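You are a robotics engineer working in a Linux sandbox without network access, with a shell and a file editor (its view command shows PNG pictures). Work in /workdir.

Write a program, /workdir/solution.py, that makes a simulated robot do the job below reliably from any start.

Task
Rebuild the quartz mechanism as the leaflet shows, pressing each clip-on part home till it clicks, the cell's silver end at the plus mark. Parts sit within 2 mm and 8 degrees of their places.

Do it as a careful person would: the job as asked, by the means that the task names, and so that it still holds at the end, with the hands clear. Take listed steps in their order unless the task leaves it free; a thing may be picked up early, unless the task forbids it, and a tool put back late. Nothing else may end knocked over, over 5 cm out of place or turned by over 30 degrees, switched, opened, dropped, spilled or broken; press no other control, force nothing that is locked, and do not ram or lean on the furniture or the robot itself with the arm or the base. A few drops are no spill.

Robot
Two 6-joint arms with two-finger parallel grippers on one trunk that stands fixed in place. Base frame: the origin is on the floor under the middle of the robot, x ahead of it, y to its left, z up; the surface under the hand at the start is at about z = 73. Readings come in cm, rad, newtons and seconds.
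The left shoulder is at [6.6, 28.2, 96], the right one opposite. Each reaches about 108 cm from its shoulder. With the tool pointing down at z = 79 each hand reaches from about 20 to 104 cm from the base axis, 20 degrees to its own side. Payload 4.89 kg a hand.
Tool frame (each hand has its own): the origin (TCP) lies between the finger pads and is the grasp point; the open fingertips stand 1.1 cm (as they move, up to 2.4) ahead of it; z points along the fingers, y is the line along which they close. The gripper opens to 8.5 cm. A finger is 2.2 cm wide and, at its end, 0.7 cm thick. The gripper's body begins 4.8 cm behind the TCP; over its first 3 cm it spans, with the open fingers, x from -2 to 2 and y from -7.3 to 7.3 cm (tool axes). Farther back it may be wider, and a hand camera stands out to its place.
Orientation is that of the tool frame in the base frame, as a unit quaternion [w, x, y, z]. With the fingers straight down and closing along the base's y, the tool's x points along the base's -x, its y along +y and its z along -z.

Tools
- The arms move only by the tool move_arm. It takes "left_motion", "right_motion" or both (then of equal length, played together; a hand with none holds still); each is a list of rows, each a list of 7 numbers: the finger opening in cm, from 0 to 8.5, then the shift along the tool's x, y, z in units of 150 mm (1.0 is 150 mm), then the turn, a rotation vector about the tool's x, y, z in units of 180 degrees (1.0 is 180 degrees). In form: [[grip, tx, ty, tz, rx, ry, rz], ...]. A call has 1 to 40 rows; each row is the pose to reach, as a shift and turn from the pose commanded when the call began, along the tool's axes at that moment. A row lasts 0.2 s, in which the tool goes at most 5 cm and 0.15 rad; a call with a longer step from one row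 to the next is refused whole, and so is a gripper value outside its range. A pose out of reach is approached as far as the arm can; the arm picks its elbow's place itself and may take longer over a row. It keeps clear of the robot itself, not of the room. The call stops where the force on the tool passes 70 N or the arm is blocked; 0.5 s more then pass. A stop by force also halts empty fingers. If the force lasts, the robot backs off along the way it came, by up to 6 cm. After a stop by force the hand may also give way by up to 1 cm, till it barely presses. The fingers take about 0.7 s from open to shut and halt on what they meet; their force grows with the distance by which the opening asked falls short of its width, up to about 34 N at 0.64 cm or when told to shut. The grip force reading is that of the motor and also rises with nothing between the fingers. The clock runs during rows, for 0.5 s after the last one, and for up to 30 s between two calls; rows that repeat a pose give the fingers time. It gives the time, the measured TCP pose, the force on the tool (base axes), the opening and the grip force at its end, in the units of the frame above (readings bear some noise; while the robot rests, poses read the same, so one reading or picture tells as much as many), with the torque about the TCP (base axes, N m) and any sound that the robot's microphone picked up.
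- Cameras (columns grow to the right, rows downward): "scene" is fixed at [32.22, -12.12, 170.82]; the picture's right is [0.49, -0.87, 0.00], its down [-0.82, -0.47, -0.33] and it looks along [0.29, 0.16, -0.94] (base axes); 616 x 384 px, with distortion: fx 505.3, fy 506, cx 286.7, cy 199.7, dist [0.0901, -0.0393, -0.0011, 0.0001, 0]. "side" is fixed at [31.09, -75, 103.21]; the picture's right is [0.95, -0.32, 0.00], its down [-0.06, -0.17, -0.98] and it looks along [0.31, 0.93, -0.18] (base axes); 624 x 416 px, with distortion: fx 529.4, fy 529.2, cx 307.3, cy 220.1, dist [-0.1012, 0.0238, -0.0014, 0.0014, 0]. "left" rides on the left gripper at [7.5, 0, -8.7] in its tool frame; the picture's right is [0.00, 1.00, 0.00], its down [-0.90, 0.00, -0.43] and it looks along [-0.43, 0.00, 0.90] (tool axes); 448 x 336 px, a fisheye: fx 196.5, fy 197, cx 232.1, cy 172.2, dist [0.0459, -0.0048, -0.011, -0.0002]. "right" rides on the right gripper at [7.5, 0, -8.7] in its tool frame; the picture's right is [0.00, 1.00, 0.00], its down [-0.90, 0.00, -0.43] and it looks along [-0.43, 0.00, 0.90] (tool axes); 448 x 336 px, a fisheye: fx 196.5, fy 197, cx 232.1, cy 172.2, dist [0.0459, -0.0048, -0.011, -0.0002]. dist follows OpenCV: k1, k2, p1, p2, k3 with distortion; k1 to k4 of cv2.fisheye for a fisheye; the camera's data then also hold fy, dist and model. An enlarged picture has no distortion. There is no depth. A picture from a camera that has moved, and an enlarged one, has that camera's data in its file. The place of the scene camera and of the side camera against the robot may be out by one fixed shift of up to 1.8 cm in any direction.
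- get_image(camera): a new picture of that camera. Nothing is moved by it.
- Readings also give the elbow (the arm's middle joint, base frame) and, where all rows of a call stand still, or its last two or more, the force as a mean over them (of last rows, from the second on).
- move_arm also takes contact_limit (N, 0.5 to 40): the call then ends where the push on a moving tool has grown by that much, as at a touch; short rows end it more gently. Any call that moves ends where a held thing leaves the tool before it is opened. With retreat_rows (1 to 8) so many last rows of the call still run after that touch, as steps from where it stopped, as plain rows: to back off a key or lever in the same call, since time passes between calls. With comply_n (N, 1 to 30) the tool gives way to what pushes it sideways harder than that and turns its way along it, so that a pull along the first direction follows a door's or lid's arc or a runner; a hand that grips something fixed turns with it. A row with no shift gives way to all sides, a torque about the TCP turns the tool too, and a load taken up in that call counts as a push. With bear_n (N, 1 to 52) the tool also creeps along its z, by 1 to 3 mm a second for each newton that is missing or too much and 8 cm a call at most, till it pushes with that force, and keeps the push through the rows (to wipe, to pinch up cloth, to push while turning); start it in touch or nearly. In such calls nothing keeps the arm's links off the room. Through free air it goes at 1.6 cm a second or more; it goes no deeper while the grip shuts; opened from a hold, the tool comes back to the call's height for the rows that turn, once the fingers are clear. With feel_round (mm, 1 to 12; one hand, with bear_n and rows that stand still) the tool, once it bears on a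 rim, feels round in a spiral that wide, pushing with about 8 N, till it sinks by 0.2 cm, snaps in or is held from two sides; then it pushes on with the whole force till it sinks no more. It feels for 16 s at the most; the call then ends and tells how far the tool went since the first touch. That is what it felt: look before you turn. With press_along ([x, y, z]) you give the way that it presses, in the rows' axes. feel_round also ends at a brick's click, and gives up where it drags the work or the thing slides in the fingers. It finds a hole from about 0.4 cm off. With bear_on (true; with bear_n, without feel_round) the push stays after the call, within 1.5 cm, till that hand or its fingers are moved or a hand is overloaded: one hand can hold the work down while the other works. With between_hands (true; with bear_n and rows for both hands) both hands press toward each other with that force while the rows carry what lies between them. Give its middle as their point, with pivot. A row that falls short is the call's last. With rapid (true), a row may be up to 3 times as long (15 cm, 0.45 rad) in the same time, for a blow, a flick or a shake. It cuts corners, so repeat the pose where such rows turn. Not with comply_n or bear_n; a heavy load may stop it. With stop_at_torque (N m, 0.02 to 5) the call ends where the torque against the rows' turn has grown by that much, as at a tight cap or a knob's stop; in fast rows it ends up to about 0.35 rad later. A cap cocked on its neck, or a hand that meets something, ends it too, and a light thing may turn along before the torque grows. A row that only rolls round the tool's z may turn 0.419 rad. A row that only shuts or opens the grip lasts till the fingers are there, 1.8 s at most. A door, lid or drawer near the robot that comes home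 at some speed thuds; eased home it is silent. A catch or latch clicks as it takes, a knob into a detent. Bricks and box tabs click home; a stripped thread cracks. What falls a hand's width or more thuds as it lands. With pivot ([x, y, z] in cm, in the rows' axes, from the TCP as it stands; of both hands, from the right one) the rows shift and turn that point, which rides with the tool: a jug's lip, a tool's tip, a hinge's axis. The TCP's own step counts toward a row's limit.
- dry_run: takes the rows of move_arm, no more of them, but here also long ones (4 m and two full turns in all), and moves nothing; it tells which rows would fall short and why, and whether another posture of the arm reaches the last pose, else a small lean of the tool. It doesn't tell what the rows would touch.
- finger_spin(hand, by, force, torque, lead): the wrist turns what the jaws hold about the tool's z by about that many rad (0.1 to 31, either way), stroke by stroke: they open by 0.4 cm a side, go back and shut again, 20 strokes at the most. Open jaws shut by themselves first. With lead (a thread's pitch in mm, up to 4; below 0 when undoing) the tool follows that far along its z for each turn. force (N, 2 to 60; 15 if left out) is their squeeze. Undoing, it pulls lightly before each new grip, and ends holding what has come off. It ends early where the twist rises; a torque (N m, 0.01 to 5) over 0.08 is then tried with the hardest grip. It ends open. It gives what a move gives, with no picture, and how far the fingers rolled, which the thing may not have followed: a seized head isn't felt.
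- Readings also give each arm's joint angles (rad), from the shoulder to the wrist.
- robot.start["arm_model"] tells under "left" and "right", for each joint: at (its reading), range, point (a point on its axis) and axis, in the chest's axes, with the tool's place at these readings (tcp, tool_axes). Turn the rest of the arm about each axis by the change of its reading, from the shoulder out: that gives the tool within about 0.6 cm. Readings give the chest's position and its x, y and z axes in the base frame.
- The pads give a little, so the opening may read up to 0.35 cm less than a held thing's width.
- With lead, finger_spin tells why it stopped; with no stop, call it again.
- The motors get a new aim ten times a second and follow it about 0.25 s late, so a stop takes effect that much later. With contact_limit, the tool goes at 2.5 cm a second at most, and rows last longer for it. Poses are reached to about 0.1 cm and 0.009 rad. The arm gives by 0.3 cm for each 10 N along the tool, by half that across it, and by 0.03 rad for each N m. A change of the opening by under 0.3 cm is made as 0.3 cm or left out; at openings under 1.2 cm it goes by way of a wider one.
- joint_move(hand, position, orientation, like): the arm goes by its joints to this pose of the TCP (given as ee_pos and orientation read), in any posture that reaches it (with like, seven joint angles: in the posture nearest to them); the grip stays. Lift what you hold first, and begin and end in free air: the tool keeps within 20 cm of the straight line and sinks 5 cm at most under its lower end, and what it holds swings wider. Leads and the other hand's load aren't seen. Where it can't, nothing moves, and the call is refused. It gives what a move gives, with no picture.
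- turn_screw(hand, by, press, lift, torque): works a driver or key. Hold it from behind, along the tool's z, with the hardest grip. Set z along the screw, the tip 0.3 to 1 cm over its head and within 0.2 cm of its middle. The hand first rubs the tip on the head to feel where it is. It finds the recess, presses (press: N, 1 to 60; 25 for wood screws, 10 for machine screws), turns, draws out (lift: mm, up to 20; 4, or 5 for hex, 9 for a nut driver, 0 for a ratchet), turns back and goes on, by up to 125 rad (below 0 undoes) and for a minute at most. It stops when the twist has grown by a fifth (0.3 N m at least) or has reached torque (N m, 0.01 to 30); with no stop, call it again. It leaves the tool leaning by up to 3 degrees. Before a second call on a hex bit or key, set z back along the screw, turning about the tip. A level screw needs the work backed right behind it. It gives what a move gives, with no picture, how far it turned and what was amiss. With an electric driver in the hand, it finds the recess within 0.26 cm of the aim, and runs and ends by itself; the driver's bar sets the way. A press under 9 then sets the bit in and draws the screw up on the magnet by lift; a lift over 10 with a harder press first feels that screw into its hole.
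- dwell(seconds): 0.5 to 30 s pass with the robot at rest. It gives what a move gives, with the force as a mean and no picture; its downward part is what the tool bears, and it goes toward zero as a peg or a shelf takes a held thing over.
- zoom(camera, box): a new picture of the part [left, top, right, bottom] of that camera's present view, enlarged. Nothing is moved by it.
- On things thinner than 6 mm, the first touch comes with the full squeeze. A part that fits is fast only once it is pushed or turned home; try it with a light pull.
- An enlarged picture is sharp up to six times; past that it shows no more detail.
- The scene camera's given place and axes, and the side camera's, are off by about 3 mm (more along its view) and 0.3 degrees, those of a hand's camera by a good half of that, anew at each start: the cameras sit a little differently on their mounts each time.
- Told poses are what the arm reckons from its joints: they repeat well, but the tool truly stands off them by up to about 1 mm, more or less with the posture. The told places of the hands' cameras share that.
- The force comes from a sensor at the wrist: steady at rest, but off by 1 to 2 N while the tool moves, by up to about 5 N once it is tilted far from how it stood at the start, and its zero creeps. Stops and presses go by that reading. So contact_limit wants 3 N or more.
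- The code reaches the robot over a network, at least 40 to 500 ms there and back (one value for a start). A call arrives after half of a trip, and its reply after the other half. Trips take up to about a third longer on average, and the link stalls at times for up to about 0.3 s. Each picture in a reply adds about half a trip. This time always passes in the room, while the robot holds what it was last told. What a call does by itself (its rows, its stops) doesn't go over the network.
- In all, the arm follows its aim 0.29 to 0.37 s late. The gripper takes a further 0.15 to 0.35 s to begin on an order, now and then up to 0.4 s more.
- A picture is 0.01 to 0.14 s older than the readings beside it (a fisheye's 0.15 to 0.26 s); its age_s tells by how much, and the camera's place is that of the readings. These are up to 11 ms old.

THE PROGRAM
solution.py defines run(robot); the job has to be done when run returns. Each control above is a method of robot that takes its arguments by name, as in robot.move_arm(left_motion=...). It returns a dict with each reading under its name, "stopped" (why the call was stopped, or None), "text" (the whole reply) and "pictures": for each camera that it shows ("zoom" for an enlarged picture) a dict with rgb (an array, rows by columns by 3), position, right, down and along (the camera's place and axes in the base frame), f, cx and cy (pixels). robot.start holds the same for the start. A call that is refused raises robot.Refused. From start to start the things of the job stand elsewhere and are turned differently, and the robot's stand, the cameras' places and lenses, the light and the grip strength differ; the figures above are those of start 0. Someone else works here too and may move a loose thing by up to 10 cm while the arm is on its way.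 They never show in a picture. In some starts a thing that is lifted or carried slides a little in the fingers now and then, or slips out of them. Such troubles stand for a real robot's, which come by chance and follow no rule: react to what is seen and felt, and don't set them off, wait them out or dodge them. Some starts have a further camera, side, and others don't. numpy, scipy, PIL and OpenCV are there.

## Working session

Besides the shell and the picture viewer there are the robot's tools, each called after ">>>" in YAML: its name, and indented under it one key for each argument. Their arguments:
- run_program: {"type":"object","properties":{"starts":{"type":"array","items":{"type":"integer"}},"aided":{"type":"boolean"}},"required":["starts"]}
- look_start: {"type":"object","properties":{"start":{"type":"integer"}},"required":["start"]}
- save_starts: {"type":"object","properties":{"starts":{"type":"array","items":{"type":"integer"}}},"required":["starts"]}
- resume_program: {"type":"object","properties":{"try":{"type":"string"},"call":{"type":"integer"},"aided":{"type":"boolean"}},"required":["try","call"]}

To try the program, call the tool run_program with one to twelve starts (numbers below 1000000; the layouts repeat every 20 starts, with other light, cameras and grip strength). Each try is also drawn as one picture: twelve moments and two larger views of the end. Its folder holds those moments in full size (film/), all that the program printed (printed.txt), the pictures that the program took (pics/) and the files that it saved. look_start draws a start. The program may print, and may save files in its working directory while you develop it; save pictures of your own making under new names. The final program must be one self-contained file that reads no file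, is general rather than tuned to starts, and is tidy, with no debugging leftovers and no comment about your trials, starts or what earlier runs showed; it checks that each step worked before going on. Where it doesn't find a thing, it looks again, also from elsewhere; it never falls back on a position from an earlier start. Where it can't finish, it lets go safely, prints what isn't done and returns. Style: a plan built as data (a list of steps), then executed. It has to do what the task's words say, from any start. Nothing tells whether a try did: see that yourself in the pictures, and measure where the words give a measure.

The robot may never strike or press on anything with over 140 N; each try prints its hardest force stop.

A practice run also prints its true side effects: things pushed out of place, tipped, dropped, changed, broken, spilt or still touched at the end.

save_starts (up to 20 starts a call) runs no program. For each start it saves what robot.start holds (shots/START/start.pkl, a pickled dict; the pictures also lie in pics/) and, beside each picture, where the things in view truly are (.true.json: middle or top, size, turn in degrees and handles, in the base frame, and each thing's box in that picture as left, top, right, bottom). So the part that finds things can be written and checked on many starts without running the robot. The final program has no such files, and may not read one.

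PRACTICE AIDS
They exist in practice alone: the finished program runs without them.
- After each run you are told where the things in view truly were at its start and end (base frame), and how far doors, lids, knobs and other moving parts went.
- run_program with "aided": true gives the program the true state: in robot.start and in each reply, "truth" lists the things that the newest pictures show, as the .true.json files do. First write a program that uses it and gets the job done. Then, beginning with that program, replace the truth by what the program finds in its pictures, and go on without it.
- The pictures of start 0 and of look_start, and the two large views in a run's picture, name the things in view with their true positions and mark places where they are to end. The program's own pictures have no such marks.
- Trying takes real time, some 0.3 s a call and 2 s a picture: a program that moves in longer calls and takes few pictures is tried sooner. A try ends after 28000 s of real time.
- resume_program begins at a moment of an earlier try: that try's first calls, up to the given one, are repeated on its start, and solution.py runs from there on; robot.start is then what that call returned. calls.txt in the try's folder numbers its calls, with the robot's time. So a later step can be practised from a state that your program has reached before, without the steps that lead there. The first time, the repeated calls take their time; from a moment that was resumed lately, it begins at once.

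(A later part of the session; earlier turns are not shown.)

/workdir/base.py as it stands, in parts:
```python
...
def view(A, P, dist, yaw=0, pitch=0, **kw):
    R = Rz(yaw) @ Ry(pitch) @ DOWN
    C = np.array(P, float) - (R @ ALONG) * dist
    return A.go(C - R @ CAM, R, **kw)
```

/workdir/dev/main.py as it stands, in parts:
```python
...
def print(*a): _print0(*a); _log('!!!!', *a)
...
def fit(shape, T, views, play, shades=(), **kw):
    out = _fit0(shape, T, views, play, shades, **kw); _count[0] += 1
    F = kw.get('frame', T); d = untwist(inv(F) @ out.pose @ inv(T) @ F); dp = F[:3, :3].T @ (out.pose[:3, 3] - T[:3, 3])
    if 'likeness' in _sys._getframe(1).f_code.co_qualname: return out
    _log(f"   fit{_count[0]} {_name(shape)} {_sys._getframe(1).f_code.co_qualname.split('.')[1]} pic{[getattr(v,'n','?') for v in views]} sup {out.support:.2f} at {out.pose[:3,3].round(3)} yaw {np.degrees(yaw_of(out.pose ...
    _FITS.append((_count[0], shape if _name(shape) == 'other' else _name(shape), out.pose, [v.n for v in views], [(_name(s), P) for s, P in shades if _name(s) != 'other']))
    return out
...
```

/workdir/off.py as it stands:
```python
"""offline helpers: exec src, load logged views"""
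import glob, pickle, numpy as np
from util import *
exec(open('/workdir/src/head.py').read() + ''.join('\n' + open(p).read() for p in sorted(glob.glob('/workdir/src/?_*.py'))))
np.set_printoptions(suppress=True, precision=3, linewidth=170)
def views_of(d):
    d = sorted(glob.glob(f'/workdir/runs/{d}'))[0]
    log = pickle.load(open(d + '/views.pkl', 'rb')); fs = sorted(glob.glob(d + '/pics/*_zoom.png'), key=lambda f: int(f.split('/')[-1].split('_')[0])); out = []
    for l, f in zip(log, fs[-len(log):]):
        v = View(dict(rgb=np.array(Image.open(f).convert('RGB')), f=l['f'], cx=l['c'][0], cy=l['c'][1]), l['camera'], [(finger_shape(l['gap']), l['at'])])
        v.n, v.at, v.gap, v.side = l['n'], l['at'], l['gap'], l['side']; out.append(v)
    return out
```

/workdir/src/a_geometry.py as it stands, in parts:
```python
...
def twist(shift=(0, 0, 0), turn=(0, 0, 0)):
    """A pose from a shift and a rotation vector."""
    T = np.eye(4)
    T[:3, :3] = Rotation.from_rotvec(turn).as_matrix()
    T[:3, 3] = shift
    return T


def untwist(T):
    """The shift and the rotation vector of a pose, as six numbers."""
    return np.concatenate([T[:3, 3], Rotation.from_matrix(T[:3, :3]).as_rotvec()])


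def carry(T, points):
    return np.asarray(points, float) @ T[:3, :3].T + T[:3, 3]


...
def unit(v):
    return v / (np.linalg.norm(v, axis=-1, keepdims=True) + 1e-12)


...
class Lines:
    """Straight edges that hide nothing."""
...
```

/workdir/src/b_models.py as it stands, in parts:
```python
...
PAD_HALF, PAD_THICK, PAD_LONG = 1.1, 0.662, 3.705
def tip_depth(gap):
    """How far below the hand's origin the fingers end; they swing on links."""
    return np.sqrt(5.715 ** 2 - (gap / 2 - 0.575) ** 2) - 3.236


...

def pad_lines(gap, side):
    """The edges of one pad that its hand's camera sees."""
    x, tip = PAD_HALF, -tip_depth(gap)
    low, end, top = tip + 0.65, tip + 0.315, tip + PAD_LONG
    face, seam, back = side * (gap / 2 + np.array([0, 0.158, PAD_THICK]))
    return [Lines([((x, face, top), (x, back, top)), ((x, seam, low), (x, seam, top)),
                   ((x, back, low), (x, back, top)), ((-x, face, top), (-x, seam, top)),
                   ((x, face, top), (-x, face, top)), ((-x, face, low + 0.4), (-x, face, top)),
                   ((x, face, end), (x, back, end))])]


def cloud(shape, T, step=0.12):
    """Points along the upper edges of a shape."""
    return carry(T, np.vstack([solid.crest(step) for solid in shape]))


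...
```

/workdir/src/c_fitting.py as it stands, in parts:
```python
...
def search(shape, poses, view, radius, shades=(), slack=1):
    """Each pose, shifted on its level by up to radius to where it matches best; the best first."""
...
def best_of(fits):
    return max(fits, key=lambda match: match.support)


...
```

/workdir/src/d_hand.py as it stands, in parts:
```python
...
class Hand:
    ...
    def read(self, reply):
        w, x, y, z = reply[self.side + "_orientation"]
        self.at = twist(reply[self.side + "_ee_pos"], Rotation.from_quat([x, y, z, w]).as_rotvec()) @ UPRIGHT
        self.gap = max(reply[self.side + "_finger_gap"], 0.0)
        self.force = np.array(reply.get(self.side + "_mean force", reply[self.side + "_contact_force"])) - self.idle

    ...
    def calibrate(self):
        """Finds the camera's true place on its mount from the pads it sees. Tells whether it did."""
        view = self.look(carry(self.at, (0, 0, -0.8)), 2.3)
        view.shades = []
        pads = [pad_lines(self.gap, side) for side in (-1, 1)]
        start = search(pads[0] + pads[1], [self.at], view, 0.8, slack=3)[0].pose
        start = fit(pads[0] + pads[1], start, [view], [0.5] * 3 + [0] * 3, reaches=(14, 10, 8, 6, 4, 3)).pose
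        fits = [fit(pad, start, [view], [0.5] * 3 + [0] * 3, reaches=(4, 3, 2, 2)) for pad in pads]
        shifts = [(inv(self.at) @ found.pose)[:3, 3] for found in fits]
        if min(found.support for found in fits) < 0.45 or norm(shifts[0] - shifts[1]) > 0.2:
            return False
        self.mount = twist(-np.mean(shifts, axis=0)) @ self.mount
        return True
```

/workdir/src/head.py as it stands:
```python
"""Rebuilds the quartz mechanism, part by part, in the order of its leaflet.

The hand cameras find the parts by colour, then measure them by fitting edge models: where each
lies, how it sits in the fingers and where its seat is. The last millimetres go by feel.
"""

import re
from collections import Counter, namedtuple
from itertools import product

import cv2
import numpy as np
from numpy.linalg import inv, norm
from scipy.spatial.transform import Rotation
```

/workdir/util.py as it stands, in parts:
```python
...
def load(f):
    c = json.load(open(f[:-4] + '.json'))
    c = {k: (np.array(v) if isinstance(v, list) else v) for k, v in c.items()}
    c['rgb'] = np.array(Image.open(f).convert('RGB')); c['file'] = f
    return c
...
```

```bash
cd /workdir && for s in 20 21 22 23 25 26 27 28 29 30 33 35; do echo "-- $s"; awk '/^== survey/{exit} /calibrate/{print substr($0,1,140)}' runs/031_start$s/log.txt | awk '{printf "%s %s %s%s%s%s | ", $4,$6,$8,$9,$10,$11} END{print ""}'; done; python3 show.py 031_start28 p2 p5 031_start30 p2 p5 031_start20 p2 p5
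```

```text
-- 20
pic[2] 0.98 [49.254-15.925109.076] | pic[2] 0.99 [49.233-15.93109.101] | pic[2] 0.99 [49.249-15.924109.084] | pic[4] 1.00 [49.59624.225109.126] | pic[4] 1.00 [49.62124.231109.093] | pic[4] 1.00 [49.6224.22109.097] | 
-- 21
pic[2] 0.95 [49.356-15.87109.002] | pic[2] 0.97 [49.362-15.869108.995] | pic[2] 0.98 [49.398-15.879108.939] | pic[4] 0.88 [49.41523.782109.307] | pic[4] 1.00 [49.4623.79109.254] | pic[4] 0.97 [49.44623.773109.27 | 
-- 22
pic[2] 0.98 [49.375-16.116109.006] | pic[2] 0.97 [49.378-16.115108.997] | pic[2] 0.99 [49.366-16.114109.022] | pic[4] 0.96 [49.40724.018108.797] | pic[4] 0.98 [49.40624.019108.8 | pic[4] 0.97 [49.44124.01108.744] | 
-- 23
pic[2] 0.93 [49.403-16.208108.68 | pic[2] 0.95 [49.362-16.215108.734] | pic[2] 0.94 [49.397-16.206108.686] | pic[4] 0.98 [49.49323.901108.955] | pic[4] 0.99 [49.47123.896108.985] | pic[4] 0.98 [49.46723.907108.987] | 
-- 25
pic[2] 0.95 [49.721-16.175108.803] | pic[2] 0.97 [49.693-16.18108.839] | pic[2] 0.97 [49.71-16.172108.816] | pic[4] 0.96 [49.36624.027108.984] | pic[4] 0.98 [49.40324.036108.934] | pic[4] 0.97 [49.38924.021108.952] | 
-- 26
pic[2] 0.95 [49.525-16.109109.027] | pic[2] 0.98 [49.563-16.102108.979] | pic[2] 0.98 [49.56-16.117108.984] | pic[4] 0.98 [49.48824.078109.013] | pic[4] 1.00 [49.54124.089108.943] | pic[4] 0.99 [49.54524.066108.94 | 
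-- 27
pic[2] 0.88 [49.14-16.029109.347] | pic[2] 0.93 [49.22-16.011109.249] | pic[2] 0.94 [49.225-16.045109.241] | pic[4] 0.97 [49.54723.941108.828] | pic[4] 0.99 [49.53323.938108.847] | pic[4] 0.93 [49.59623.931108.76 | 
-- 28
pic[2] 0.57 [49.251-15.928108.835] | pic[2] 0.69 [49.348-15.905108.708] | pic[2] 0.70 [49.32-15.942108.707] | pic[4] 0.98 [49.14523.943109.171] | pic[4] 0.97 [49.16223.947109.148] | pic[4] 0.98 [49.15523.941109.159] | 
-- 29
pic[2] 0.99 [49.65-15.935108.746] | pic[2] 1.00 [49.645-15.936108.755] | pic[2] 0.98 [49.659-15.936108.734] | pic[4] 0.84 [49.66523.844108.983] | pic[4] 0.97 [49.70923.854108.93 | pic[4] 1.00 [49.73523.827108.885] | 
-- 30
pic[2] 0.96 [49.403-16.037109.152] | pic[2] 0.93 [49.446-16.028109.094] | pic[2] 0.95 [49.401-16.037109.16 | pic[4] 0.67 [49.78224.042108.943] | pic[4] 0.69 [49.77624.041108.951] | pic[4] 0.66 [49.81824.036108.9 | 
-- 33
pic[2] 0.94 [49.366-15.748109.096] | pic[2] 0.97 [49.378-15.745109.08 | pic[2] 0.98 [49.32-15.74109.162] | pic[4] 0.99 [49.39624.027109.214] | pic[4] 0.99 [49.41324.03109.191] | pic[4] 0.99 [49.41324.023109.193] | 
-- 35
pic[2] 1.00 [49.479-16.151109.252] | pic[2] 1.00 [49.506-16.146109.218] | pic[2] 0.99 [49.508-16.158109.217] | pic[4] 0.95 [49.32124.053108.864] | pic[4] 0.99 [49.37724.066108.79 | pic[4] 1.00 [49.39724.038108.762] | Traceback (most recent call last):
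  File "/workdir/show.py", line 20, in <module>
    if a[0]=='p': ims.append(overlay(V[int(a[1:])],None,None))
                                     ~^^^^^^^^^^^^
KeyError: 5
```

View /workdir/v/a.png

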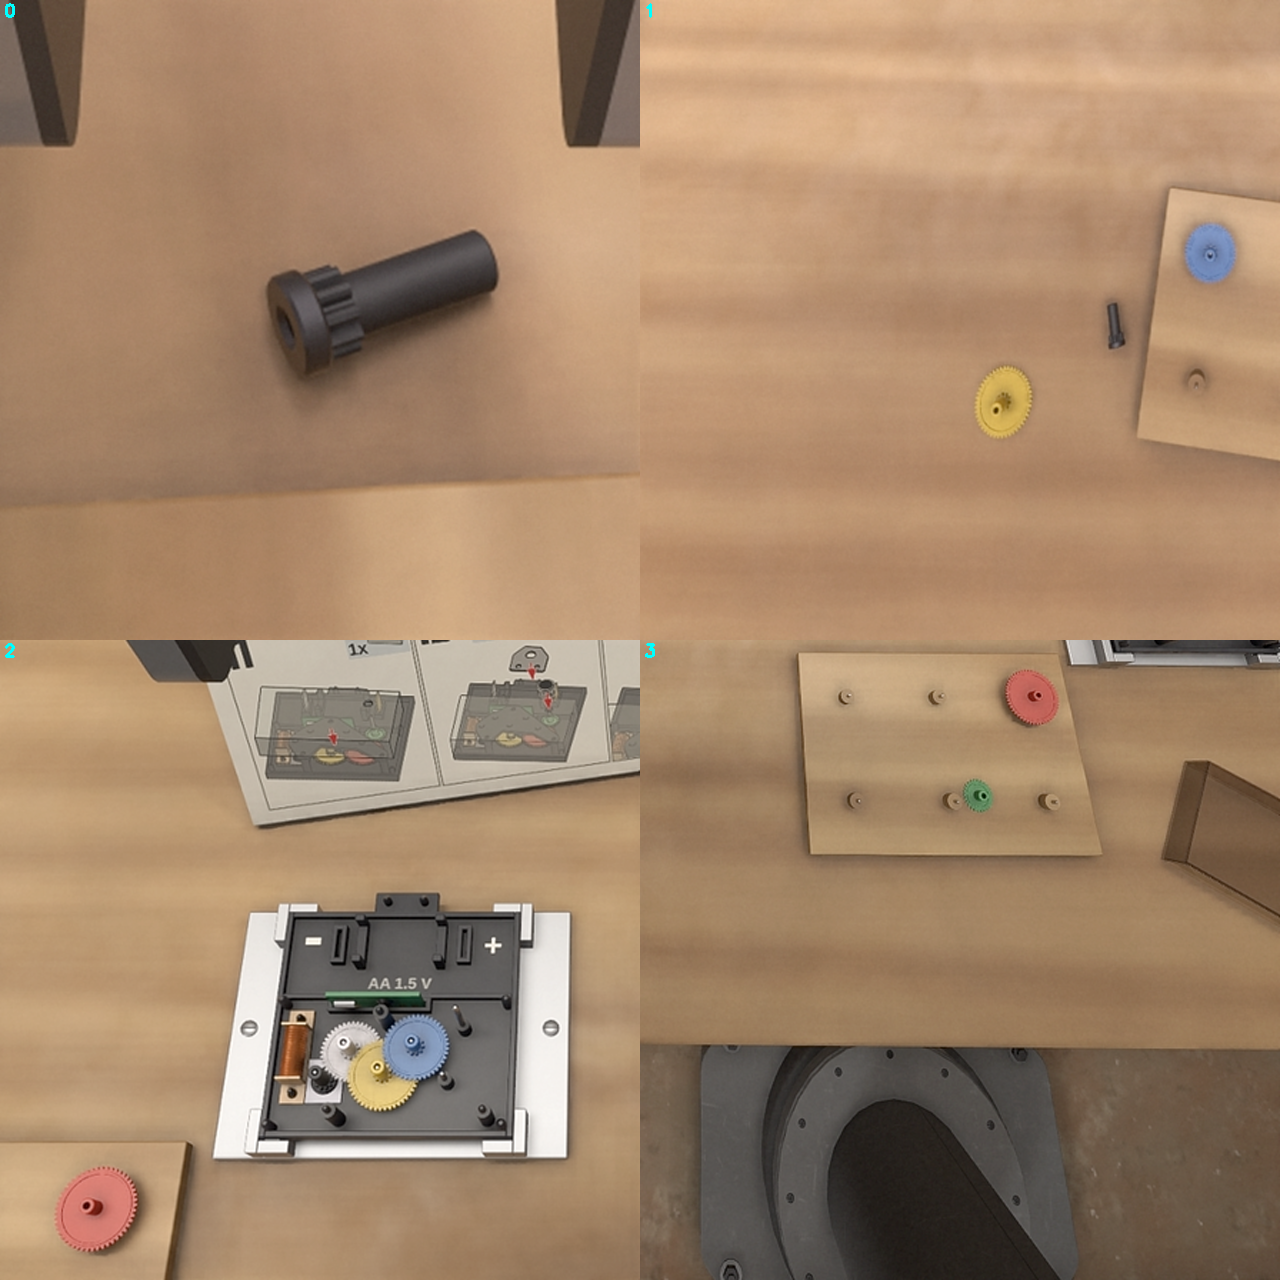

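```bash
cd /workdir && python3 show.py 031_start28 p2 p4 031_start30 p2 p4 031_start20 p2 p4; for f in runs/031_start28/pics/000_right.json runs/031_start28/pics/000_left.json runs/031_start30/pics/000_left.json runs/031_start20/pics/000_left.json; do cat $f | tr -d ' \n' | cut -c1-500; echo; done; cat runs/031_start28/pics/002_zoom.json | tr -d ' \n'
```

```text
{"position":[46.16,-28.02,115.85],"right":[-0.0003,1.0,-0.0003],"down":[0.9039,0.0004,0.4278],"along":[0.4278,-0.0001,-0.9039],"f":196.5,"cx":232.1,"cy":172.2,"fy":197.0,"dist":[0.0459,-0.0048,-0.011,-0.0002],"model":"fisheye","age_s":0.249}

{"position":[60.98,30.94,107.68],"right":[0.0007,1.0,0.0002],"down":[0.9034,-0.0007,0.4288],"along":[0.4288,-0.0002,-0.9034],"f":196.5,"cx":232.1,"cy":172.2,"fy":197.0,"dist":[0.0459,-0.0048,-0.011,-0.0002],"model":"fisheye","age_s":0.242}

{"position":[47.2,11.88,107.89],"right":[-0.0007,1.0,-0.0006],"down":[0.9027,0.0009,0.4301],"along":[0.4301,-0.0002,-0.9027],"f":196.5,"cx":232.1,"cy":172.2,"fy":197.0,"dist":[0.0459,-0.0048,-0.011,-0.0002],"model":"fisheye","age_s":0.2}

{"position":[43.05,24.33,115.27],"right":[-0.0001,1.0,-0.0002],"down":[0.9028,0.0002,0.4301],"along":[0.4301,-0.0001,-0.9028],"f":196.5,"cx":232.1,"cy":172.2,"fy":197.0,"dist":[0.0459,-0.0048,-0.011,-0.0002],"model":"fisheye","age_s":0.166}

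{"position":[42.03,-15.98,117.7],"right":[0.0001,1.0,0.0002],"down":[0.9036,-0.0002,0.4283],"along":[0.4283,0.0,-0.9036],"f":1118.7,"cx":228.9,"cy":-41.3,"age_s":0.245}
```

View /workdir/v/a.png

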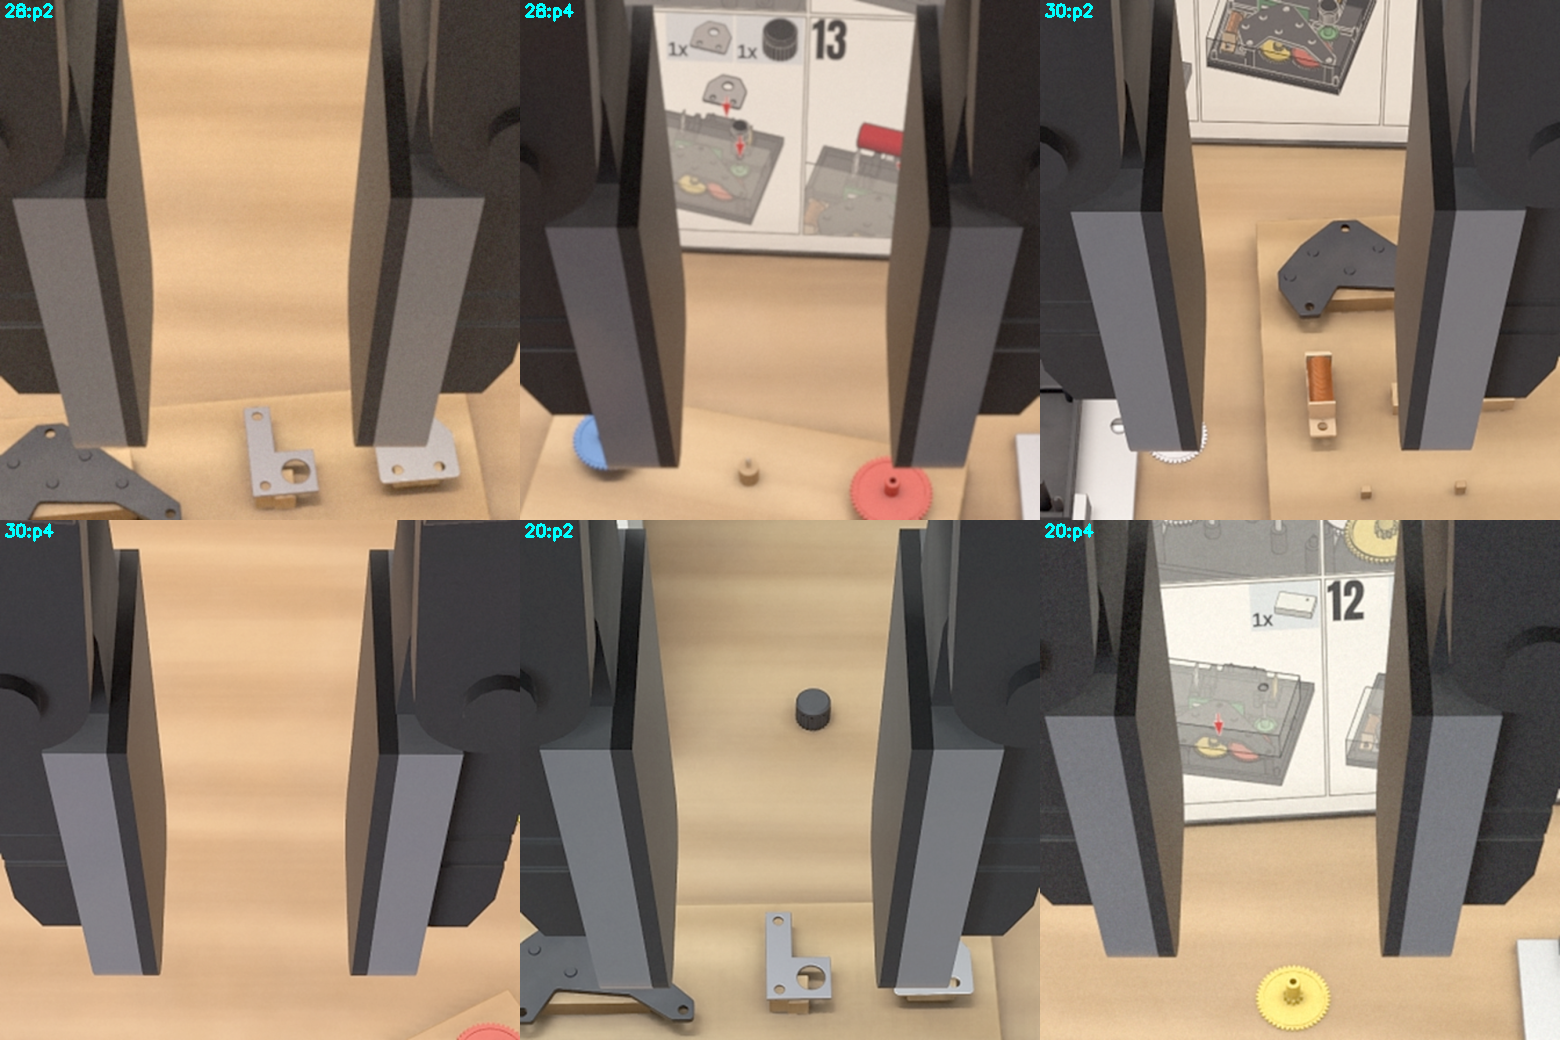

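```bash
cd /workdir && cat > m34.py <<'E'
from off import *
import time
def cal(view):
    view.shades=[]; at=view.at
    pads=[pad_lines(view.gap,s) for s in (-1,1)]; both=pads[0]+pads[1]
    along=unit(carry(at,(0,0,-.8))-view.eye)
    starts=[twist(along*d)@at for d in np.arange(-1.2,1.21,.2)]
    S=search(both,starts,view,1.2,slack=2)
    F=[fit(both,s.pose,[view],[.5]*3+[0]*3,reaches=(8,6,4,3,2,2)) for s in S[:4]]
    b=best_of(F); f6=fit(both,b.pose,[view],[.5]*3+[.02]*3,reaches=(3,2,2))
    return b,[round(f.support,2) for f in F],[round(s.support,2) for s in S[:4]],f6
for d in sorted(glob.glob('runs/031*')):
    V=views_of(d[5:])[:2]
    for v in V:
        t=time.time(); b,a,s,f6=cal(v); print(d[9:],v.side,(inv(v.at)@b.pose)[:3,3],a,s,np.degrees(untwist(inv(v.at)@f6.pose)[3:]).round(2),round(f6.support,2),round(time.time()-t,1))
E
python3 m34.py
```

```text
start20 right [ 0.225 -0.055  0.106] [0.98, 0.98, 0.98, 0.74] [0.79, 0.72, 0.69, 0.62] [ 0.13 -0.04 -0.04] 0.98 0.2
start20 left [-0.086 -0.195  0.126] [1.0, 1.0, 0.73, 0.71] [0.68, 0.67, 0.6, 0.56] [0.05 0.15 0.03] 1.0 0.2
start21 right [ 0.194 -0.17   0.023] [0.95, 0.95, 0.94, 0.94] [0.74, 0.71, 0.61, 0.57] [-0.08  0.18 -0.13] 0.98 0.2
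start21 left [0.044 0.198 0.334] [0.86, 0.87, 0.68, 0.64] [0.64, 0.58, 0.56, 0.54] [-0.23  0.29  0.15] 1.0 0.2
start22 right [ 0.125  0.096 -0.014] [0.98, 0.98, 0.98, 0.72] [0.77, 0.72, 0.67, 0.57] [ 0.19 -0.02  0.09] 0.99 0.2
start22 left [ 0.084 -0.049 -0.182] [0.96, 0.95, 0.96, 0.95] [0.73, 0.69, 0.64, 0.6] [-0.05  0.17 -0.16] 0.99 0.2
start23 right [ 0.076  0.187 -0.33 ] [0.94, 0.94, 0.94, 0.94] [0.73, 0.71, 0.61, 0.6] [ 0.03 -0.26 -0.11] 0.96 0.2
start23 left [0.027 0.069 0.026] [0.98, 0.98, 0.98, 0.98] [0.8, 0.74, 0.68, 0.58] [-0.15 -0.14  0.04] 0.99 0.2
start25 right [-0.222  0.125 -0.157] [0.94, 0.94, 0.94, 0.94] [0.75, 0.7, 0.65, 0.61] [-0.04 -0.22 -0.02] 0.98 0.2
start25 left [ 0.144 -0.047  0.014] [0.96, 0.97, 0.96, 0.96] [0.78, 0.75, 0.69, 0.61] [-0.1   0.16  0.04] 0.97 0.2
start26 right [-0.043  0.139  0.066] [0.92, 0.92, 0.92, 0.7] [0.74, 0.69, 0.62, 0.55] [0.07 0.28 0.01] 0.97 0.2
start26 left [ 0.008 -0.018  0.058] [0.94, 0.95, 0.94, 0.77] [0.73, 0.7, 0.64, 0.55] [-0.01  0.29  0.03] 0.99 0.2
start27 right [0.348 0.049 0.376] [0.69, 0.69, 0.69, 0.69] [0.78, 0.76, 0.62, 0.58] [ 0.01  0.25 -0.08] 0.77 0.2
start27 left [-0.107  0.069 -0.152] [0.96, 0.96, 0.96, 0.72] [0.78, 0.71, 0.71, 0.6] [-0.04  0.08 -0.19] 0.99 0.2
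start28 right [ 0.229 -0.082  0.466] [0.78, 0.78, 0.62, 0.78] [0.73, 0.69, 0.6, 0.59] [ 0.18  0.4  -0.07] 0.87 0.2
start28 left [0.314 0.047 0.243] [0.98, 0.98, 0.98, 0.97] [0.75, 0.74, 0.67, 0.58] [0.06 0.04 0.02] 0.98 0.2
start29 right [-0.14  -0.065 -0.264] [0.99, 0.99, 0.99, 0.99] [0.78, 0.78, 0.63, 0.61] [ 0.11 -0.01 -0.11] 0.99 0.2
start29 left [-0.156  0.156 -0.019] [0.84, 0.84, 0.84, 0.84] [0.75, 0.72, 0.61, 0.59] [ 0.09  0.31 -0.28] 0.99 0.2
start30 right [ 0.057 -0.003  0.126] [0.95, 0.94, 0.94, 0.94] [0.78, 0.76, 0.62, 0.61] [0.02 0.01 0.23] 0.98 0.2
start30 left [-0.273 -0.052 -0.523] [0.99, 0.99, 0.99, 0.99] [0.79, 0.76, 0.72, 0.61] [-0.01  0.16 -0.1 ] 0.99 0.2
start33 right [ 0.125 -0.212  0.135] [0.92, 0.93, 0.7, 0.92] [0.7, 0.61, 0.59, 0.57] [ 0.14 -0.09  0.16] 0.98 0.2
start33 left [0.093 0.003 0.194] [0.99, 0.99, 0.99, 0.71] [0.73, 0.69, 0.65, 0.55] [ 0.12  0.08 -0.01] 1.0 0.2
start35 right [-0.05   0.101  0.242] [1.0, 1.0, 1.0, 1.0] [0.76, 0.69, 0.68, 0.6] [ 0.03  0.11 -0.01] 1.0 0.2
start35 left [ 0.175 -0.083 -0.098] [0.93, 0.93, 0.95, 0.7] [0.7, 0.68, 0.65, 0.57] [-0.06  0.31 -0.07] 0.96 0.2
```

```bash
cd /workdir && cat > m34.py <<'E'
from off import *
import time
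def cal(view):
    view.shades=[]; at=view.at
    along=unit(carry(at,(0,0,-.8))-view.eye)
    pads=lambda gap: pad_lines(gap,-1)+pad_lines(gap,1)
    starts=search(pads(view.gap),[twist(along*d)@at for d in np.arange(-1.2,1.21,.2)],view,1.2,slack=2)
    F=[(fit(pads(view.gap+dg),s.pose,[view],[.5]*3+[.004]*3,reaches=(8,6,4,3,2,2),prior=at),dg) for s in starts[:3] for dg in (-.06,-.04,-.02,0,.02,.04,.06)]
    return F
for d in sorted(glob.glob('runs/031*')+glob.glob('runs/027*')):
    V=views_of(d[5:])[:2]
    for v in V:
        t=time.time(); F=cal(v); b,dg=max(F,key=lambda p:p[0].support); u=untwist(inv(v.at)@b.pose)
        print(d[5:],v.side,u[:3],np.degrees(u[3:]).round(2),round(b.support,2),dg,[round(f.support,2) for f,_ in F[:7]],round(time.time()-t,1))
E
python3 m34.py
```

```text
027_start11 right [0.006 0.074 0.201] [-0.12  0.17 -0.03] 1.0 0 [0.55, 0.6, 0.87, 1.0, 0.99, 0.96, 0.64] 0.3
027_start11 left [-0.14   0.091 -0.294] [ 0.13 -0.06 -0.01] 0.98 0 [0.59, 0.77, 0.94, 0.98, 0.93, 0.9, 0.58] 0.3
027_start12 right [ 0.016  0.144 -0.042] [ 0.25 -0.    0.06] 0.98 -0.02 [0.6, 0.78, 0.98, 0.96, 0.93, 0.81, 0.58] 0.3
027_start12 left [0.183 0.022 0.059] [ 0.09 -0.19 -0.14] 0.97 0 [0.61, 0.68, 0.86, 0.96, 0.92, 0.83, 0.6] 0.3
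027_start13 right [-0.049  0.056  0.135] [ 0.13 -0.05  0.03] 1.0 0 [0.58, 0.67, 0.94, 1.0, 0.95, 0.93, 0.61] 0.3
027_start13 left [0.001 0.015 0.261] [ 0.09 -0.07 -0.02] 1.0 -0.02 [0.66, 0.9, 1.0, 0.97, 0.94, 0.61, 0.58] 0.3
027_start14 right [-0.044  0.113 -0.021] [ 0.06 -0.07 -0.32] 0.99 0.02 [0.51, 0.63, 0.85, 0.99, 0.99, 0.83, 0.61] 0.3
027_start14 left [0.201 0.015 0.17 ] [ 0.15  0.19 -0.07] 1.0 -0.02 [0.59, 0.67, 1.0, 1.0, 0.99, 0.83, 0.6] 0.3
027_start15 right [-0.043  0.136  0.125] [0.12 0.12 0.04] 0.99 0 [0.6, 0.79, 0.99, 0.99, 0.97, 0.83, 0.52] 0.4
027_start15 left [-0.013  0.015 -0.053] [ 0.22 -0.16 -0.05] 0.99 0.04 [0.49, 0.59, 0.78, 0.95, 0.99, 0.99, 0.68] 0.3
027_start16 right [ 0.018  0.176 -0.062] [-0.04 -0.11 -0.05] 0.98 0 [0.71, 0.81, 0.97, 0.98, 0.92, 0.71, 0.57] 0.4
027_start16 left [-0.122 -0.149 -0.288] [ 0.03  0.06 -0.04] 0.98 -0.02 [0.79, 0.87, 0.98, 0.97, 0.77, 0.6, 0.57] 0.4
027_start17 right [-0.089 -0.006 -0.129] [ 0.02  0.14 -0.07] 0.97 0 [0.57, 0.61, 0.77, 0.97, 0.97, 0.95, 0.83] 0.3
027_start17 left [ 0.097 -0.02   0.096] [-0.18  0.14 -0.28] 0.99 0 [0.55, 0.55, 0.83, 0.99, 0.99, 0.9, 0.78] 0.3
027_start18 right [-0.069 -0.064 -0.012] [-0.17  0.09 -0.02] 0.99 0 [0.52, 0.79, 0.97, 0.99, 0.98, 0.68, 0.6] 0.3
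027_start18 left [-0.076  0.005  0.006] [-0.06 -0.04 -0.17] 1.0 0 [0.59, 0.58, 0.97, 1.0, 0.99, 0.82, 0.76] 0.4
027_start19 right [0.236 0.032 0.602] [ 0.12 -0.1   0.09] 0.99 0 [0.51, 0.68, 0.9, 0.99, 0.93, 0.93, 0.66] 0.3
027_start19 left [-0.022  0.002 -0.16 ] [ 0.03 -0.19 -0.06] 0.99 0 [0.59, 0.73, 0.97, 0.99, 0.93, 0.77, 0.67] 0.3
027_start4 right [0.067 0.072 0.145] [ 0.08 -0.06  0.03] 0.99 0 [0.53, 0.66, 0.99, 0.99, 0.94, 0.76, 0.59] 0.4
027_start4 left [-0.142  0.061 -0.359] [-0.05  0.05 -0.09] 0.98 0 [0.59, 0.61, 0.83, 0.98, 0.97, 0.84, 0.76] 0.3
031_start20 right [ 0.273 -0.054  0.172] [ 0.11  0.15 -0.03] 0.99 -0.02 [0.6, 0.72, 0.99, 0.98, 0.89, 0.78, 0.65] 0.3
031_start20 left [-0.085 -0.195  0.129] [0.05 0.12 0.03] 1.0 0 [0.53, 0.59, 0.96, 1.0, 1.0, 0.94, 0.63] 0.3
031_start21 right [ 0.195 -0.169  0.024] [-0.08  0.13 -0.12] 0.98 0 [0.53, 0.61, 0.95, 0.98, 0.97, 0.86, 0.82] 0.3
031_start21 left [0.049 0.198 0.351] [-0.19  0.22  0.11] 1.0 0 [0.57, 0.55, 0.81, 1.0, 0.99, 0.93, 0.81] 0.3
031_start22 right [ 0.125  0.096 -0.013] [ 0.17 -0.01  0.09] 0.99 0 [0.58, 0.69, 0.98, 0.99, 0.99, 0.79, 0.66] 0.3
031_start22 left [ 0.086 -0.048 -0.179] [-0.04  0.13 -0.14] 0.99 0 [0.71, 0.79, 0.82, 0.99, 0.97, 0.8, 0.6] 0.3
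031_start23 right [ 0.123  0.187 -0.271] [ 0.04 -0.01 -0.12] 0.97 -0.02 [0.58, 0.88, 0.97, 0.97, 0.85, 0.7, 0.56] 0.3
031_start23 left [0.026 0.068 0.021] [-0.13 -0.11  0.03] 0.99 0 [0.58, 0.93, 0.98, 0.99, 0.86, 0.65, 0.63] 0.3
031_start25 right [-0.173  0.124 -0.097] [-0.02  0.03 -0.07] 0.98 -0.02 [0.73, 0.91, 0.98, 0.97, 0.91, 0.69, 0.6] 0.3
031_start25 left [ 0.101 -0.048 -0.047] [-0.09 -0.07  0.05] 0.98 0.02 [0.64, 0.79, 0.83, 0.97, 0.98, 0.8, 0.69] 0.3
031_start26 right [-0.092  0.14   0.007] [ 0.07  0.01 -0.01] 0.98 0.02 [0.6, 0.82, 0.85, 0.98, 0.98, 0.96, 0.66] 0.3
031_start26 left [-0.046 -0.018 -0.01 ] [ 0.01 -0.01 -0.  ] 0.99 0.02 [0.58, 0.58, 0.61, 0.99, 0.99, 0.99, 0.87] 0.3
031_start27 right [0.293 0.048 0.307] [-0.08 -0.06  0.01] 0.99 0.02 [0.5, 0.59, 0.64, 0.78, 0.99, 0.99, 0.93] 0.3
031_start27 left [-0.054  0.069 -0.082] [-0.06  0.23 -0.11] 0.99 -0.02 [0.53, 0.58, 0.99, 0.99, 0.97, 0.81, 0.63] 0.3
031_start28 right [ 0.186 -0.085  0.417] [0.1  0.06 0.06] 0.99 0.02 [0.42, 0.48, 0.49, 0.9, 0.99, 0.99, 0.95] 0.3
031_start28 left [0.268 0.047 0.179] [ 0.05 -0.12  0.01] 0.98 0.02 [0.59, 0.78, 0.87, 0.98, 0.97, 0.73, 0.6] 0.3
031_start29 right [-0.139 -0.064 -0.264] [ 0.1 -0.  -0.1] 0.99 0 [0.55, 0.66, 0.97, 0.99, 0.98, 0.81, 0.6] 0.3
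031_start29 left [-0.15   0.157 -0.009] [ 0.05  0.22 -0.19] 1.0 0 [0.54, 0.67, 0.84, 1.0, 0.99, 1.0, 0.8] 0.3
031_start30 right [ 0.057 -0.005  0.121] [0.02 0.01 0.21] 0.98 0 [0.52, 0.77, 0.97, 0.98, 0.96, 0.8, 0.58] 0.3
031_start30 left [-0.271 -0.052 -0.521] [-0.01  0.12 -0.09] 0.99 0 [0.54, 0.61, 0.98, 0.99, 0.98, 0.85, 0.83] 0.3
031_start33 right [ 0.169 -0.211  0.2  ] [0.12 0.11 0.16] 0.98 -0.02 [0.81, 0.82, 0.98, 0.98, 0.84, 0.61, 0.6] 0.3
031_start33 left [0.045 0.004 0.129] [ 0.11 -0.14 -0.01] 0.99 0.02 [0.51, 0.76, 0.92, 0.99, 0.99, 0.93, 0.68] 0.3
031_start35 right [-0.049  0.101  0.246] [ 0.02  0.09 -0.01] 1.0 0 [0.57, 0.58, 0.9, 1.0, 1.0, 0.93, 0.79] 0.3
031_start35 left [ 0.122 -0.084 -0.17 ] [-0.06 -0.01 -0.05] 1.0 0.02 [0.54, 0.48, 0.57, 0.98, 1.0, 0.98, 0.83] 0.3
```

```bash
cd /workdir && python3 - <<'E'
def sub(f,a,b):
    s=open(f).read(); assert s.count(a)==1,(f,a,s.count(a)); open(f,'w').write(s.replace(a,b))
s=open('src/d_hand.py').read()
a=s.index('        pads = [pad_lines')
s=s[:a]+'''        way = unit(self.at[:3, 3] - view.eye)
        starts = [twist(far * way) @ self.at for far in np.arange(-1.2, 1.3, 0.2)]
        fits = [fit(pad_lines(self.gap + error), start.pose, [view], [0.5] * 3 + [0.003] * 3,
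                    reaches=(8, 6, 4, 3, 2, 2), prior=self.at)
                for start in search(pad_lines(self.gap), starts, view, 1.2, slack=2)[:2]
                for error in np.arange(-0.08, 0.085, 0.01)]
        enough = max(best_of(fits).support - 0.03, 0.85)
        offsets = [untwist(inv(self.at) @ found.pose) for found in fits if found.support > enough]
        if offsets:
            self.mount = inv(twist(*np.mean(offsets, axis=0).reshape(2, 3))) @ self.mount
        return bool(offsets)
'''
open('src/d_hand.py','w').write(s)
s=open('src/b_models.py').read()
a=s.index('def pad_lines'); b=s.index('def cloud')
s=s[:a]+'''def pad_lines(gap):
    """The edges of the pads that their hand's camera sees."""
    x, tip, ends = PAD_HALF, -tip_depth(gap), []
    low, end, top = tip + 0.65, tip + 0.315, tip + PAD_LONG
    for face, seam, back in np.outer((-1, 1), gap / 2 + np.array([0, 0.158, PAD_THICK])):
        ends += [((x, face, top), (x, back, top)), ((x, seam, low), (x, seam, top)),
                 ((x, back, low), (x, back, top)), ((-x, face, top), (-x, seam, top)),
                 ((x, face, top), (-x, face, top)), ((-x, face, low + 0.4), (-x, face, top)),
                 ((x, face, end), (x, back, end))]
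    return [Lines(ends)]


'''+s[b:]
open('src/b_models.py','w').write(s)
E
python3 show.py 031_start23 p303 p305 031_start35 p93 031_start26 p225 p227 031_start20 p279; grep -h "silver contact measure_held\|HELD silver" runs/031_start20/log.txt | head -16 | cut -c1-170; grep -A12 "take bridge" runs/031_start26/log.txt | head -24 | cut -c1-170
```

```text
   fit181 silver contact measure_held pic[250] sup 0.57 at [69.391  4.398 79.629] yaw -89.8 d [ 0.01 -0.02 -0.  ] r [0.3 0.2 0.1]
   fit182 silver contact measure_held pic[250] sup 0.61 at [69.393  4.494 79.625] yaw -90.0 d [ 0.01 -0.06  0.  ] r [-1.7  0.2 -0.1]
   fit183 silver contact measure_held pic[250] sup 0.70 at [69.392  4.499 79.626] yaw -90.1 d [ 0.01 -0.   -0.  ] r [-0.1  0.2 -0.2]
   fit184 silver contact measure_held pic[250] sup 0.64 at [69.39   4.507 79.628] yaw -89.8 d [ 0.01  0.05 -0.01] r [1.8 0.  0.1]
   fit185 silver contact measure_held pic[250] sup 0.31 at [69.384  4.637 79.632] yaw -89.7 d [ 0.02 -0.01 -0.  ] r [-0.1  0.1  0.1]
   fit186 silver contact measure_held pic[250] sup 0.70 at [69.403  4.496 79.609] yaw -90.2 d [-0.01  0.   -0.02] r [ 0.1  0.  -0.2]
   fit187 silver contact measure_held pic[250] sup 0.71 at [69.349  4.497 79.649] yaw -90.4 d [-0.12 -0.01 -0.08] r [ 0.1  8.4 -0. ]
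   HELD silver contact [ 0.313 -0.132 -3.804] change [ 0.008 -0.    -0.002] tilt [0.2 4.9] sup 0.7 pic 250
   fit188 silver contact measure_held pic[252] sup 0.59 at [67.373 10.263 75.446] yaw -89.5 d [0.   0.05 0.  ] r [0.6 0.  0.6]
   fit189 silver contact measure_held pic[252] sup 0.57 at [67.373 10.428 75.437] yaw -90.2 d [ 0.   -0.06  0.  ] r [-2.1  0.  -0.2]
   fit190 silver contact measure_held pic[252] sup 0.54 at [67.374 10.43  75.437] yaw -90.1 d [ 0.  0. -0.] r [ 0.   0.1 -0.1]
   fit191 silver contact measure_held pic[252] sup 0.45 at [67.37  10.51  75.439] yaw -90.0 d [ 0.   -0.02  0.  ] r [-0.4  0.   0.1]
   fit192 silver contact measure_held pic[252] sup 0.38 at [67.371 10.536 75.441] yaw -90.0 d [ 0.    0.02 -0.  ] r [0.8 0.  0.1]
   fit193 silver contact measure_held pic[252] sup 0.73 at [67.354 10.262 75.474] yaw -89.1 d [0.56 0.2  0.04] r [  0.1 -12.    0.4]
   fit194 silver contact measure_held pic[252] sup 0.73 at [67.353 10.262 75.474] yaw -89.1 d [0.47 0.2  0.04] r [ 0.  -6.   0.4]
   HELD silver contact [ 0.315  0.037 -3.81 ] change [ 0.002  0.169 -0.005] tilt [ 0.2 -0.3] sup 0.59 pic 252
== take bridge plate c215 t412
 c216 t416 l n9 g8.50  -> [63.12, -10.12, 80.62] gap 8.46 F [0.11, -0.03, 0.29] 
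   fit149 bridge plate measure pic[217] sup 0.97 at [64.264 -9.417 74.858] yaw -86.7 d [-0.01 -0.01 -0.  ] r [-0. -0. -0.]
   fit150 bridge plate measure pic[217] sup 0.97 at [64.264 -9.417 74.859] yaw -86.7 d [-0.04  0.02 -0.  ] r [-0. -0.  4.]
   fit151 bridge plate measure pic[217] sup 0.97 at [64.264 -9.417 74.858] yaw -86.7 d [ 0.02 -0.01 -0.  ] r [-0. -0. -4.]
 c218 t418 l n1 g8.50  -> [63.12, -10.12, 80.62] gap 8.46 F [-0.2, 0.5, 0.5] 
 c219 t420 l n8 g8.50 con4.0 -> [63.05, -10.09, 77.4] gap 8.46 F [0.1, 0.0, 0.5] 
 c220 t422 l n3 g8.50  -> [63.06, -10.09, 77.4] gap 8.46 F [-0.26, -0.03, 0.38] 
 c221 t423 l n3 g8.50 con4.0 -> [63.08, -10.08, 76.09] gap 8.46 F [-0.1, 0.3, 0.7] 
 c222 t426 l n2 g0.00  -> [63.09, -10.09, 76.14] gap 7.6 F [-0.03, 0.26, 0.69] 
 c223 t428 l n3 g0.00  -> [63.12, -10.07, 78.62] gap 7.6 F [0.0, 0.5, -0.4] 
== examine bridge plate c223 t428
   HOME [60.809  7.089 77.686]
--
== take bridge plate c251 t478
== examine bridge plate c251 t478
   HOME [60.824  7.16  77.689]
 c252 t481 l n10 g0.00  -> [63.78, -4.88, 83.42] gap 7.53 F [0.09, 0.13, 0.1] 
   fit159 bridge plate measure_held pic[253] sup 0.44 at [64.99  -4.349 82.139] yaw -90.3 d [-0.01  0.02 -0.  ] r [-0.  -0.1 -0.2]
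   fit160 bridge plate measure_held pic[253] sup 0.39 at [65.032 -4.35  82.071] yaw -90.4 d [0.4  0.11 0.43] r [-0.   1.5 -0.1]
   fit161 bridge plate measure_held pic[253] sup 0.49 at [64.978 -4.358 82.065] yaw -90.4 d [0.19 0.05 0.18] r [-0.   4.7 -0.2]
   HELD bridge plate [-1.211 -0.531 -1.28 ] change [-0.013  0.022 -0.001] tilt [0.1 0. ] sup 0.44 pic 253
== line_up bridge plate c253 t481
   HOME [60.811  7.177 77.688]
```

View /workdir/v/a.png

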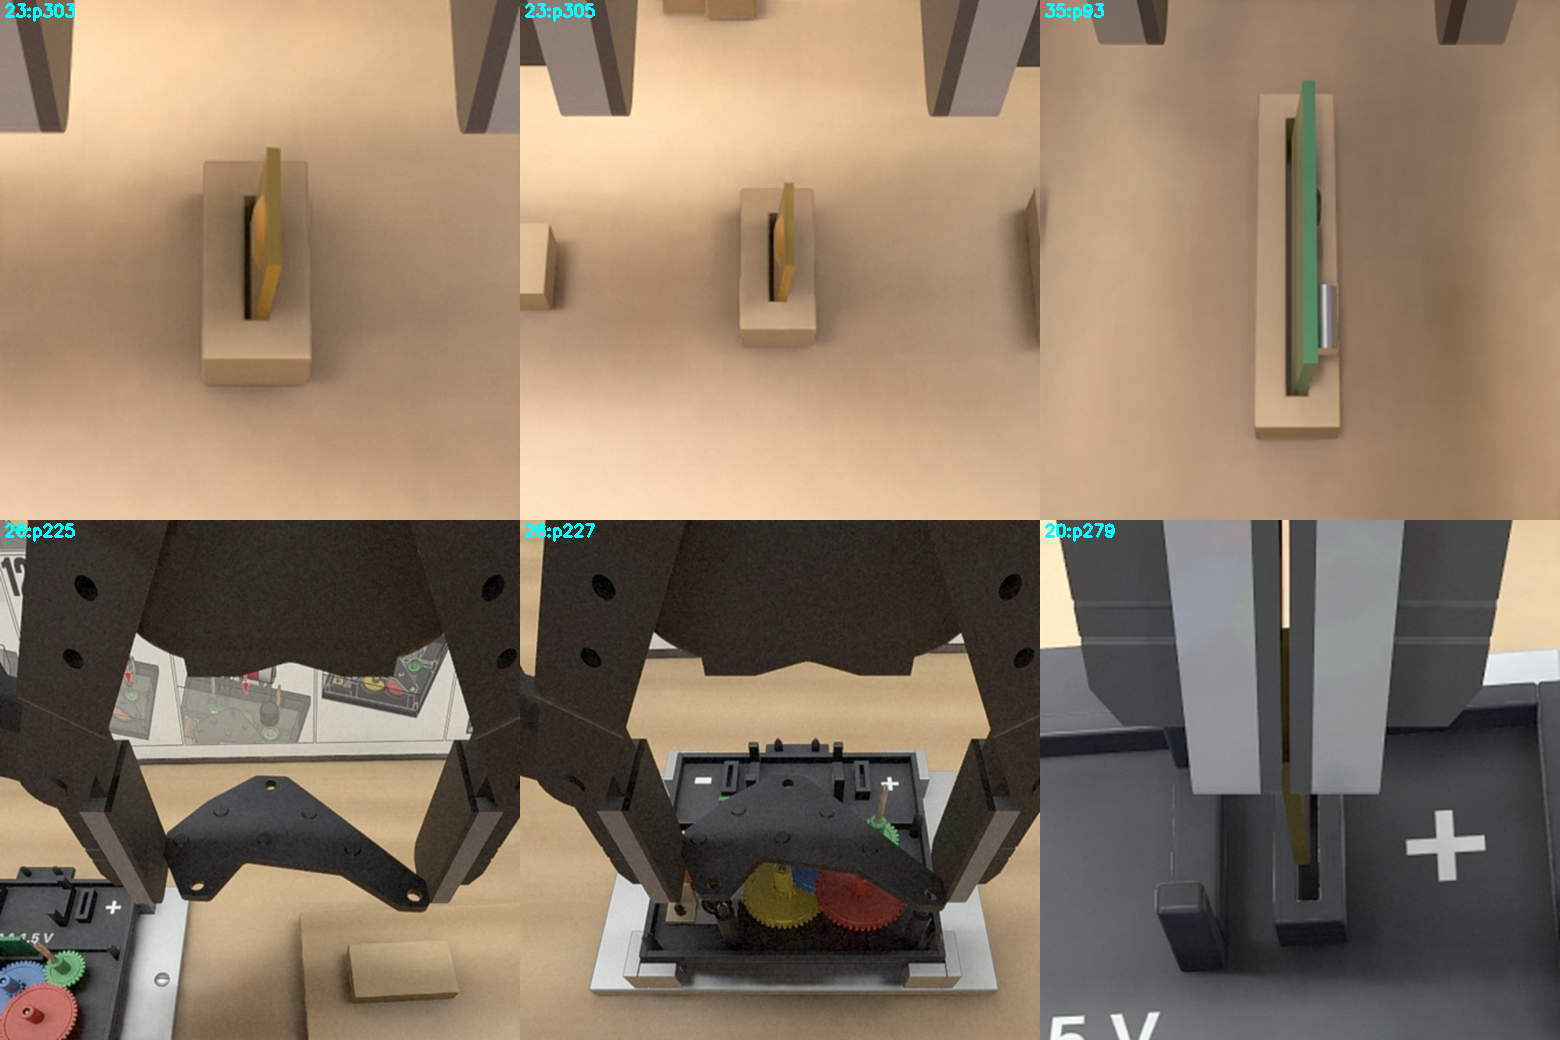

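```bash
cd /workdir && python3 -c "
import pickle,numpy as np
s=pickle.load(open('shots/0/start.pkl','rb'))
for k,v in s['arm_model'].items():
    print(k)
    for a,b in v.items(): print('  ',a,np.round(np.array(b),3).tolist() if not isinstance(b,str) else b)
print([k for k in s])
for i in (3,7,12):
    s=pickle.load(open(f'shots/{i}/start.pkl','rb')); print(s['chest position'],s['arm_model']['right']['point'][0])
"
```

```text
left
   at [-0.045, 0.02, 0.0, 1.839, 1.86, 1.571, -0.044]
   range [[-2.967, 2.967], [-1.658, 1.955], [0.0, 0.0], [0.035, 2.862], [-1.152, 4.765], [-2.967, 2.967], [-3.054, 3.054]]
   point [[6.0, 42.0, 0.0], [6.62, 28.21, 0.0], [6.62, 28.21, 0.0], [6.86, 41.34, 42.49], [44.41, 43.02, 31.36], [44.98, 30.33, 31.36], [54.98, 30.78, 21.37]]
   axis [[0.0, 0.0, -1.0], [-0.045, 0.999, 0.0], [0.0, 0.0, 0.0], [-0.045, 0.999, 0.0], [0.045, -0.999, 0.0], [0.999, 0.045, 0.001], [-0.001, 0.0, 1.0]]Traceback (most recent call last):
    return bound(*args, **kwds)
numpy._core._exceptions._UFuncOutputCastingError: Cannot cast ufunc 'multiply' output from dtype('float64') to dtype('bool') with casting rule 'same_kind'

During handling of the above exception, another exception occurred:

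Traceback (most recent call last):
  File "<string>", line 6, in <module>
    for a,b in v.items(): print('  ',a,np.round(np.array(b),3).tolist() if not isinstance(b,str) else b)
                                       ~~~~~~~~^^^^^^^^^^^^^^^
numpy._core._exceptions._UFuncOutputCastingError: Cannot cast ufunc 'multiply' output from dtype('float64') to dtype('bool') with casting rule 'same_kind'
```

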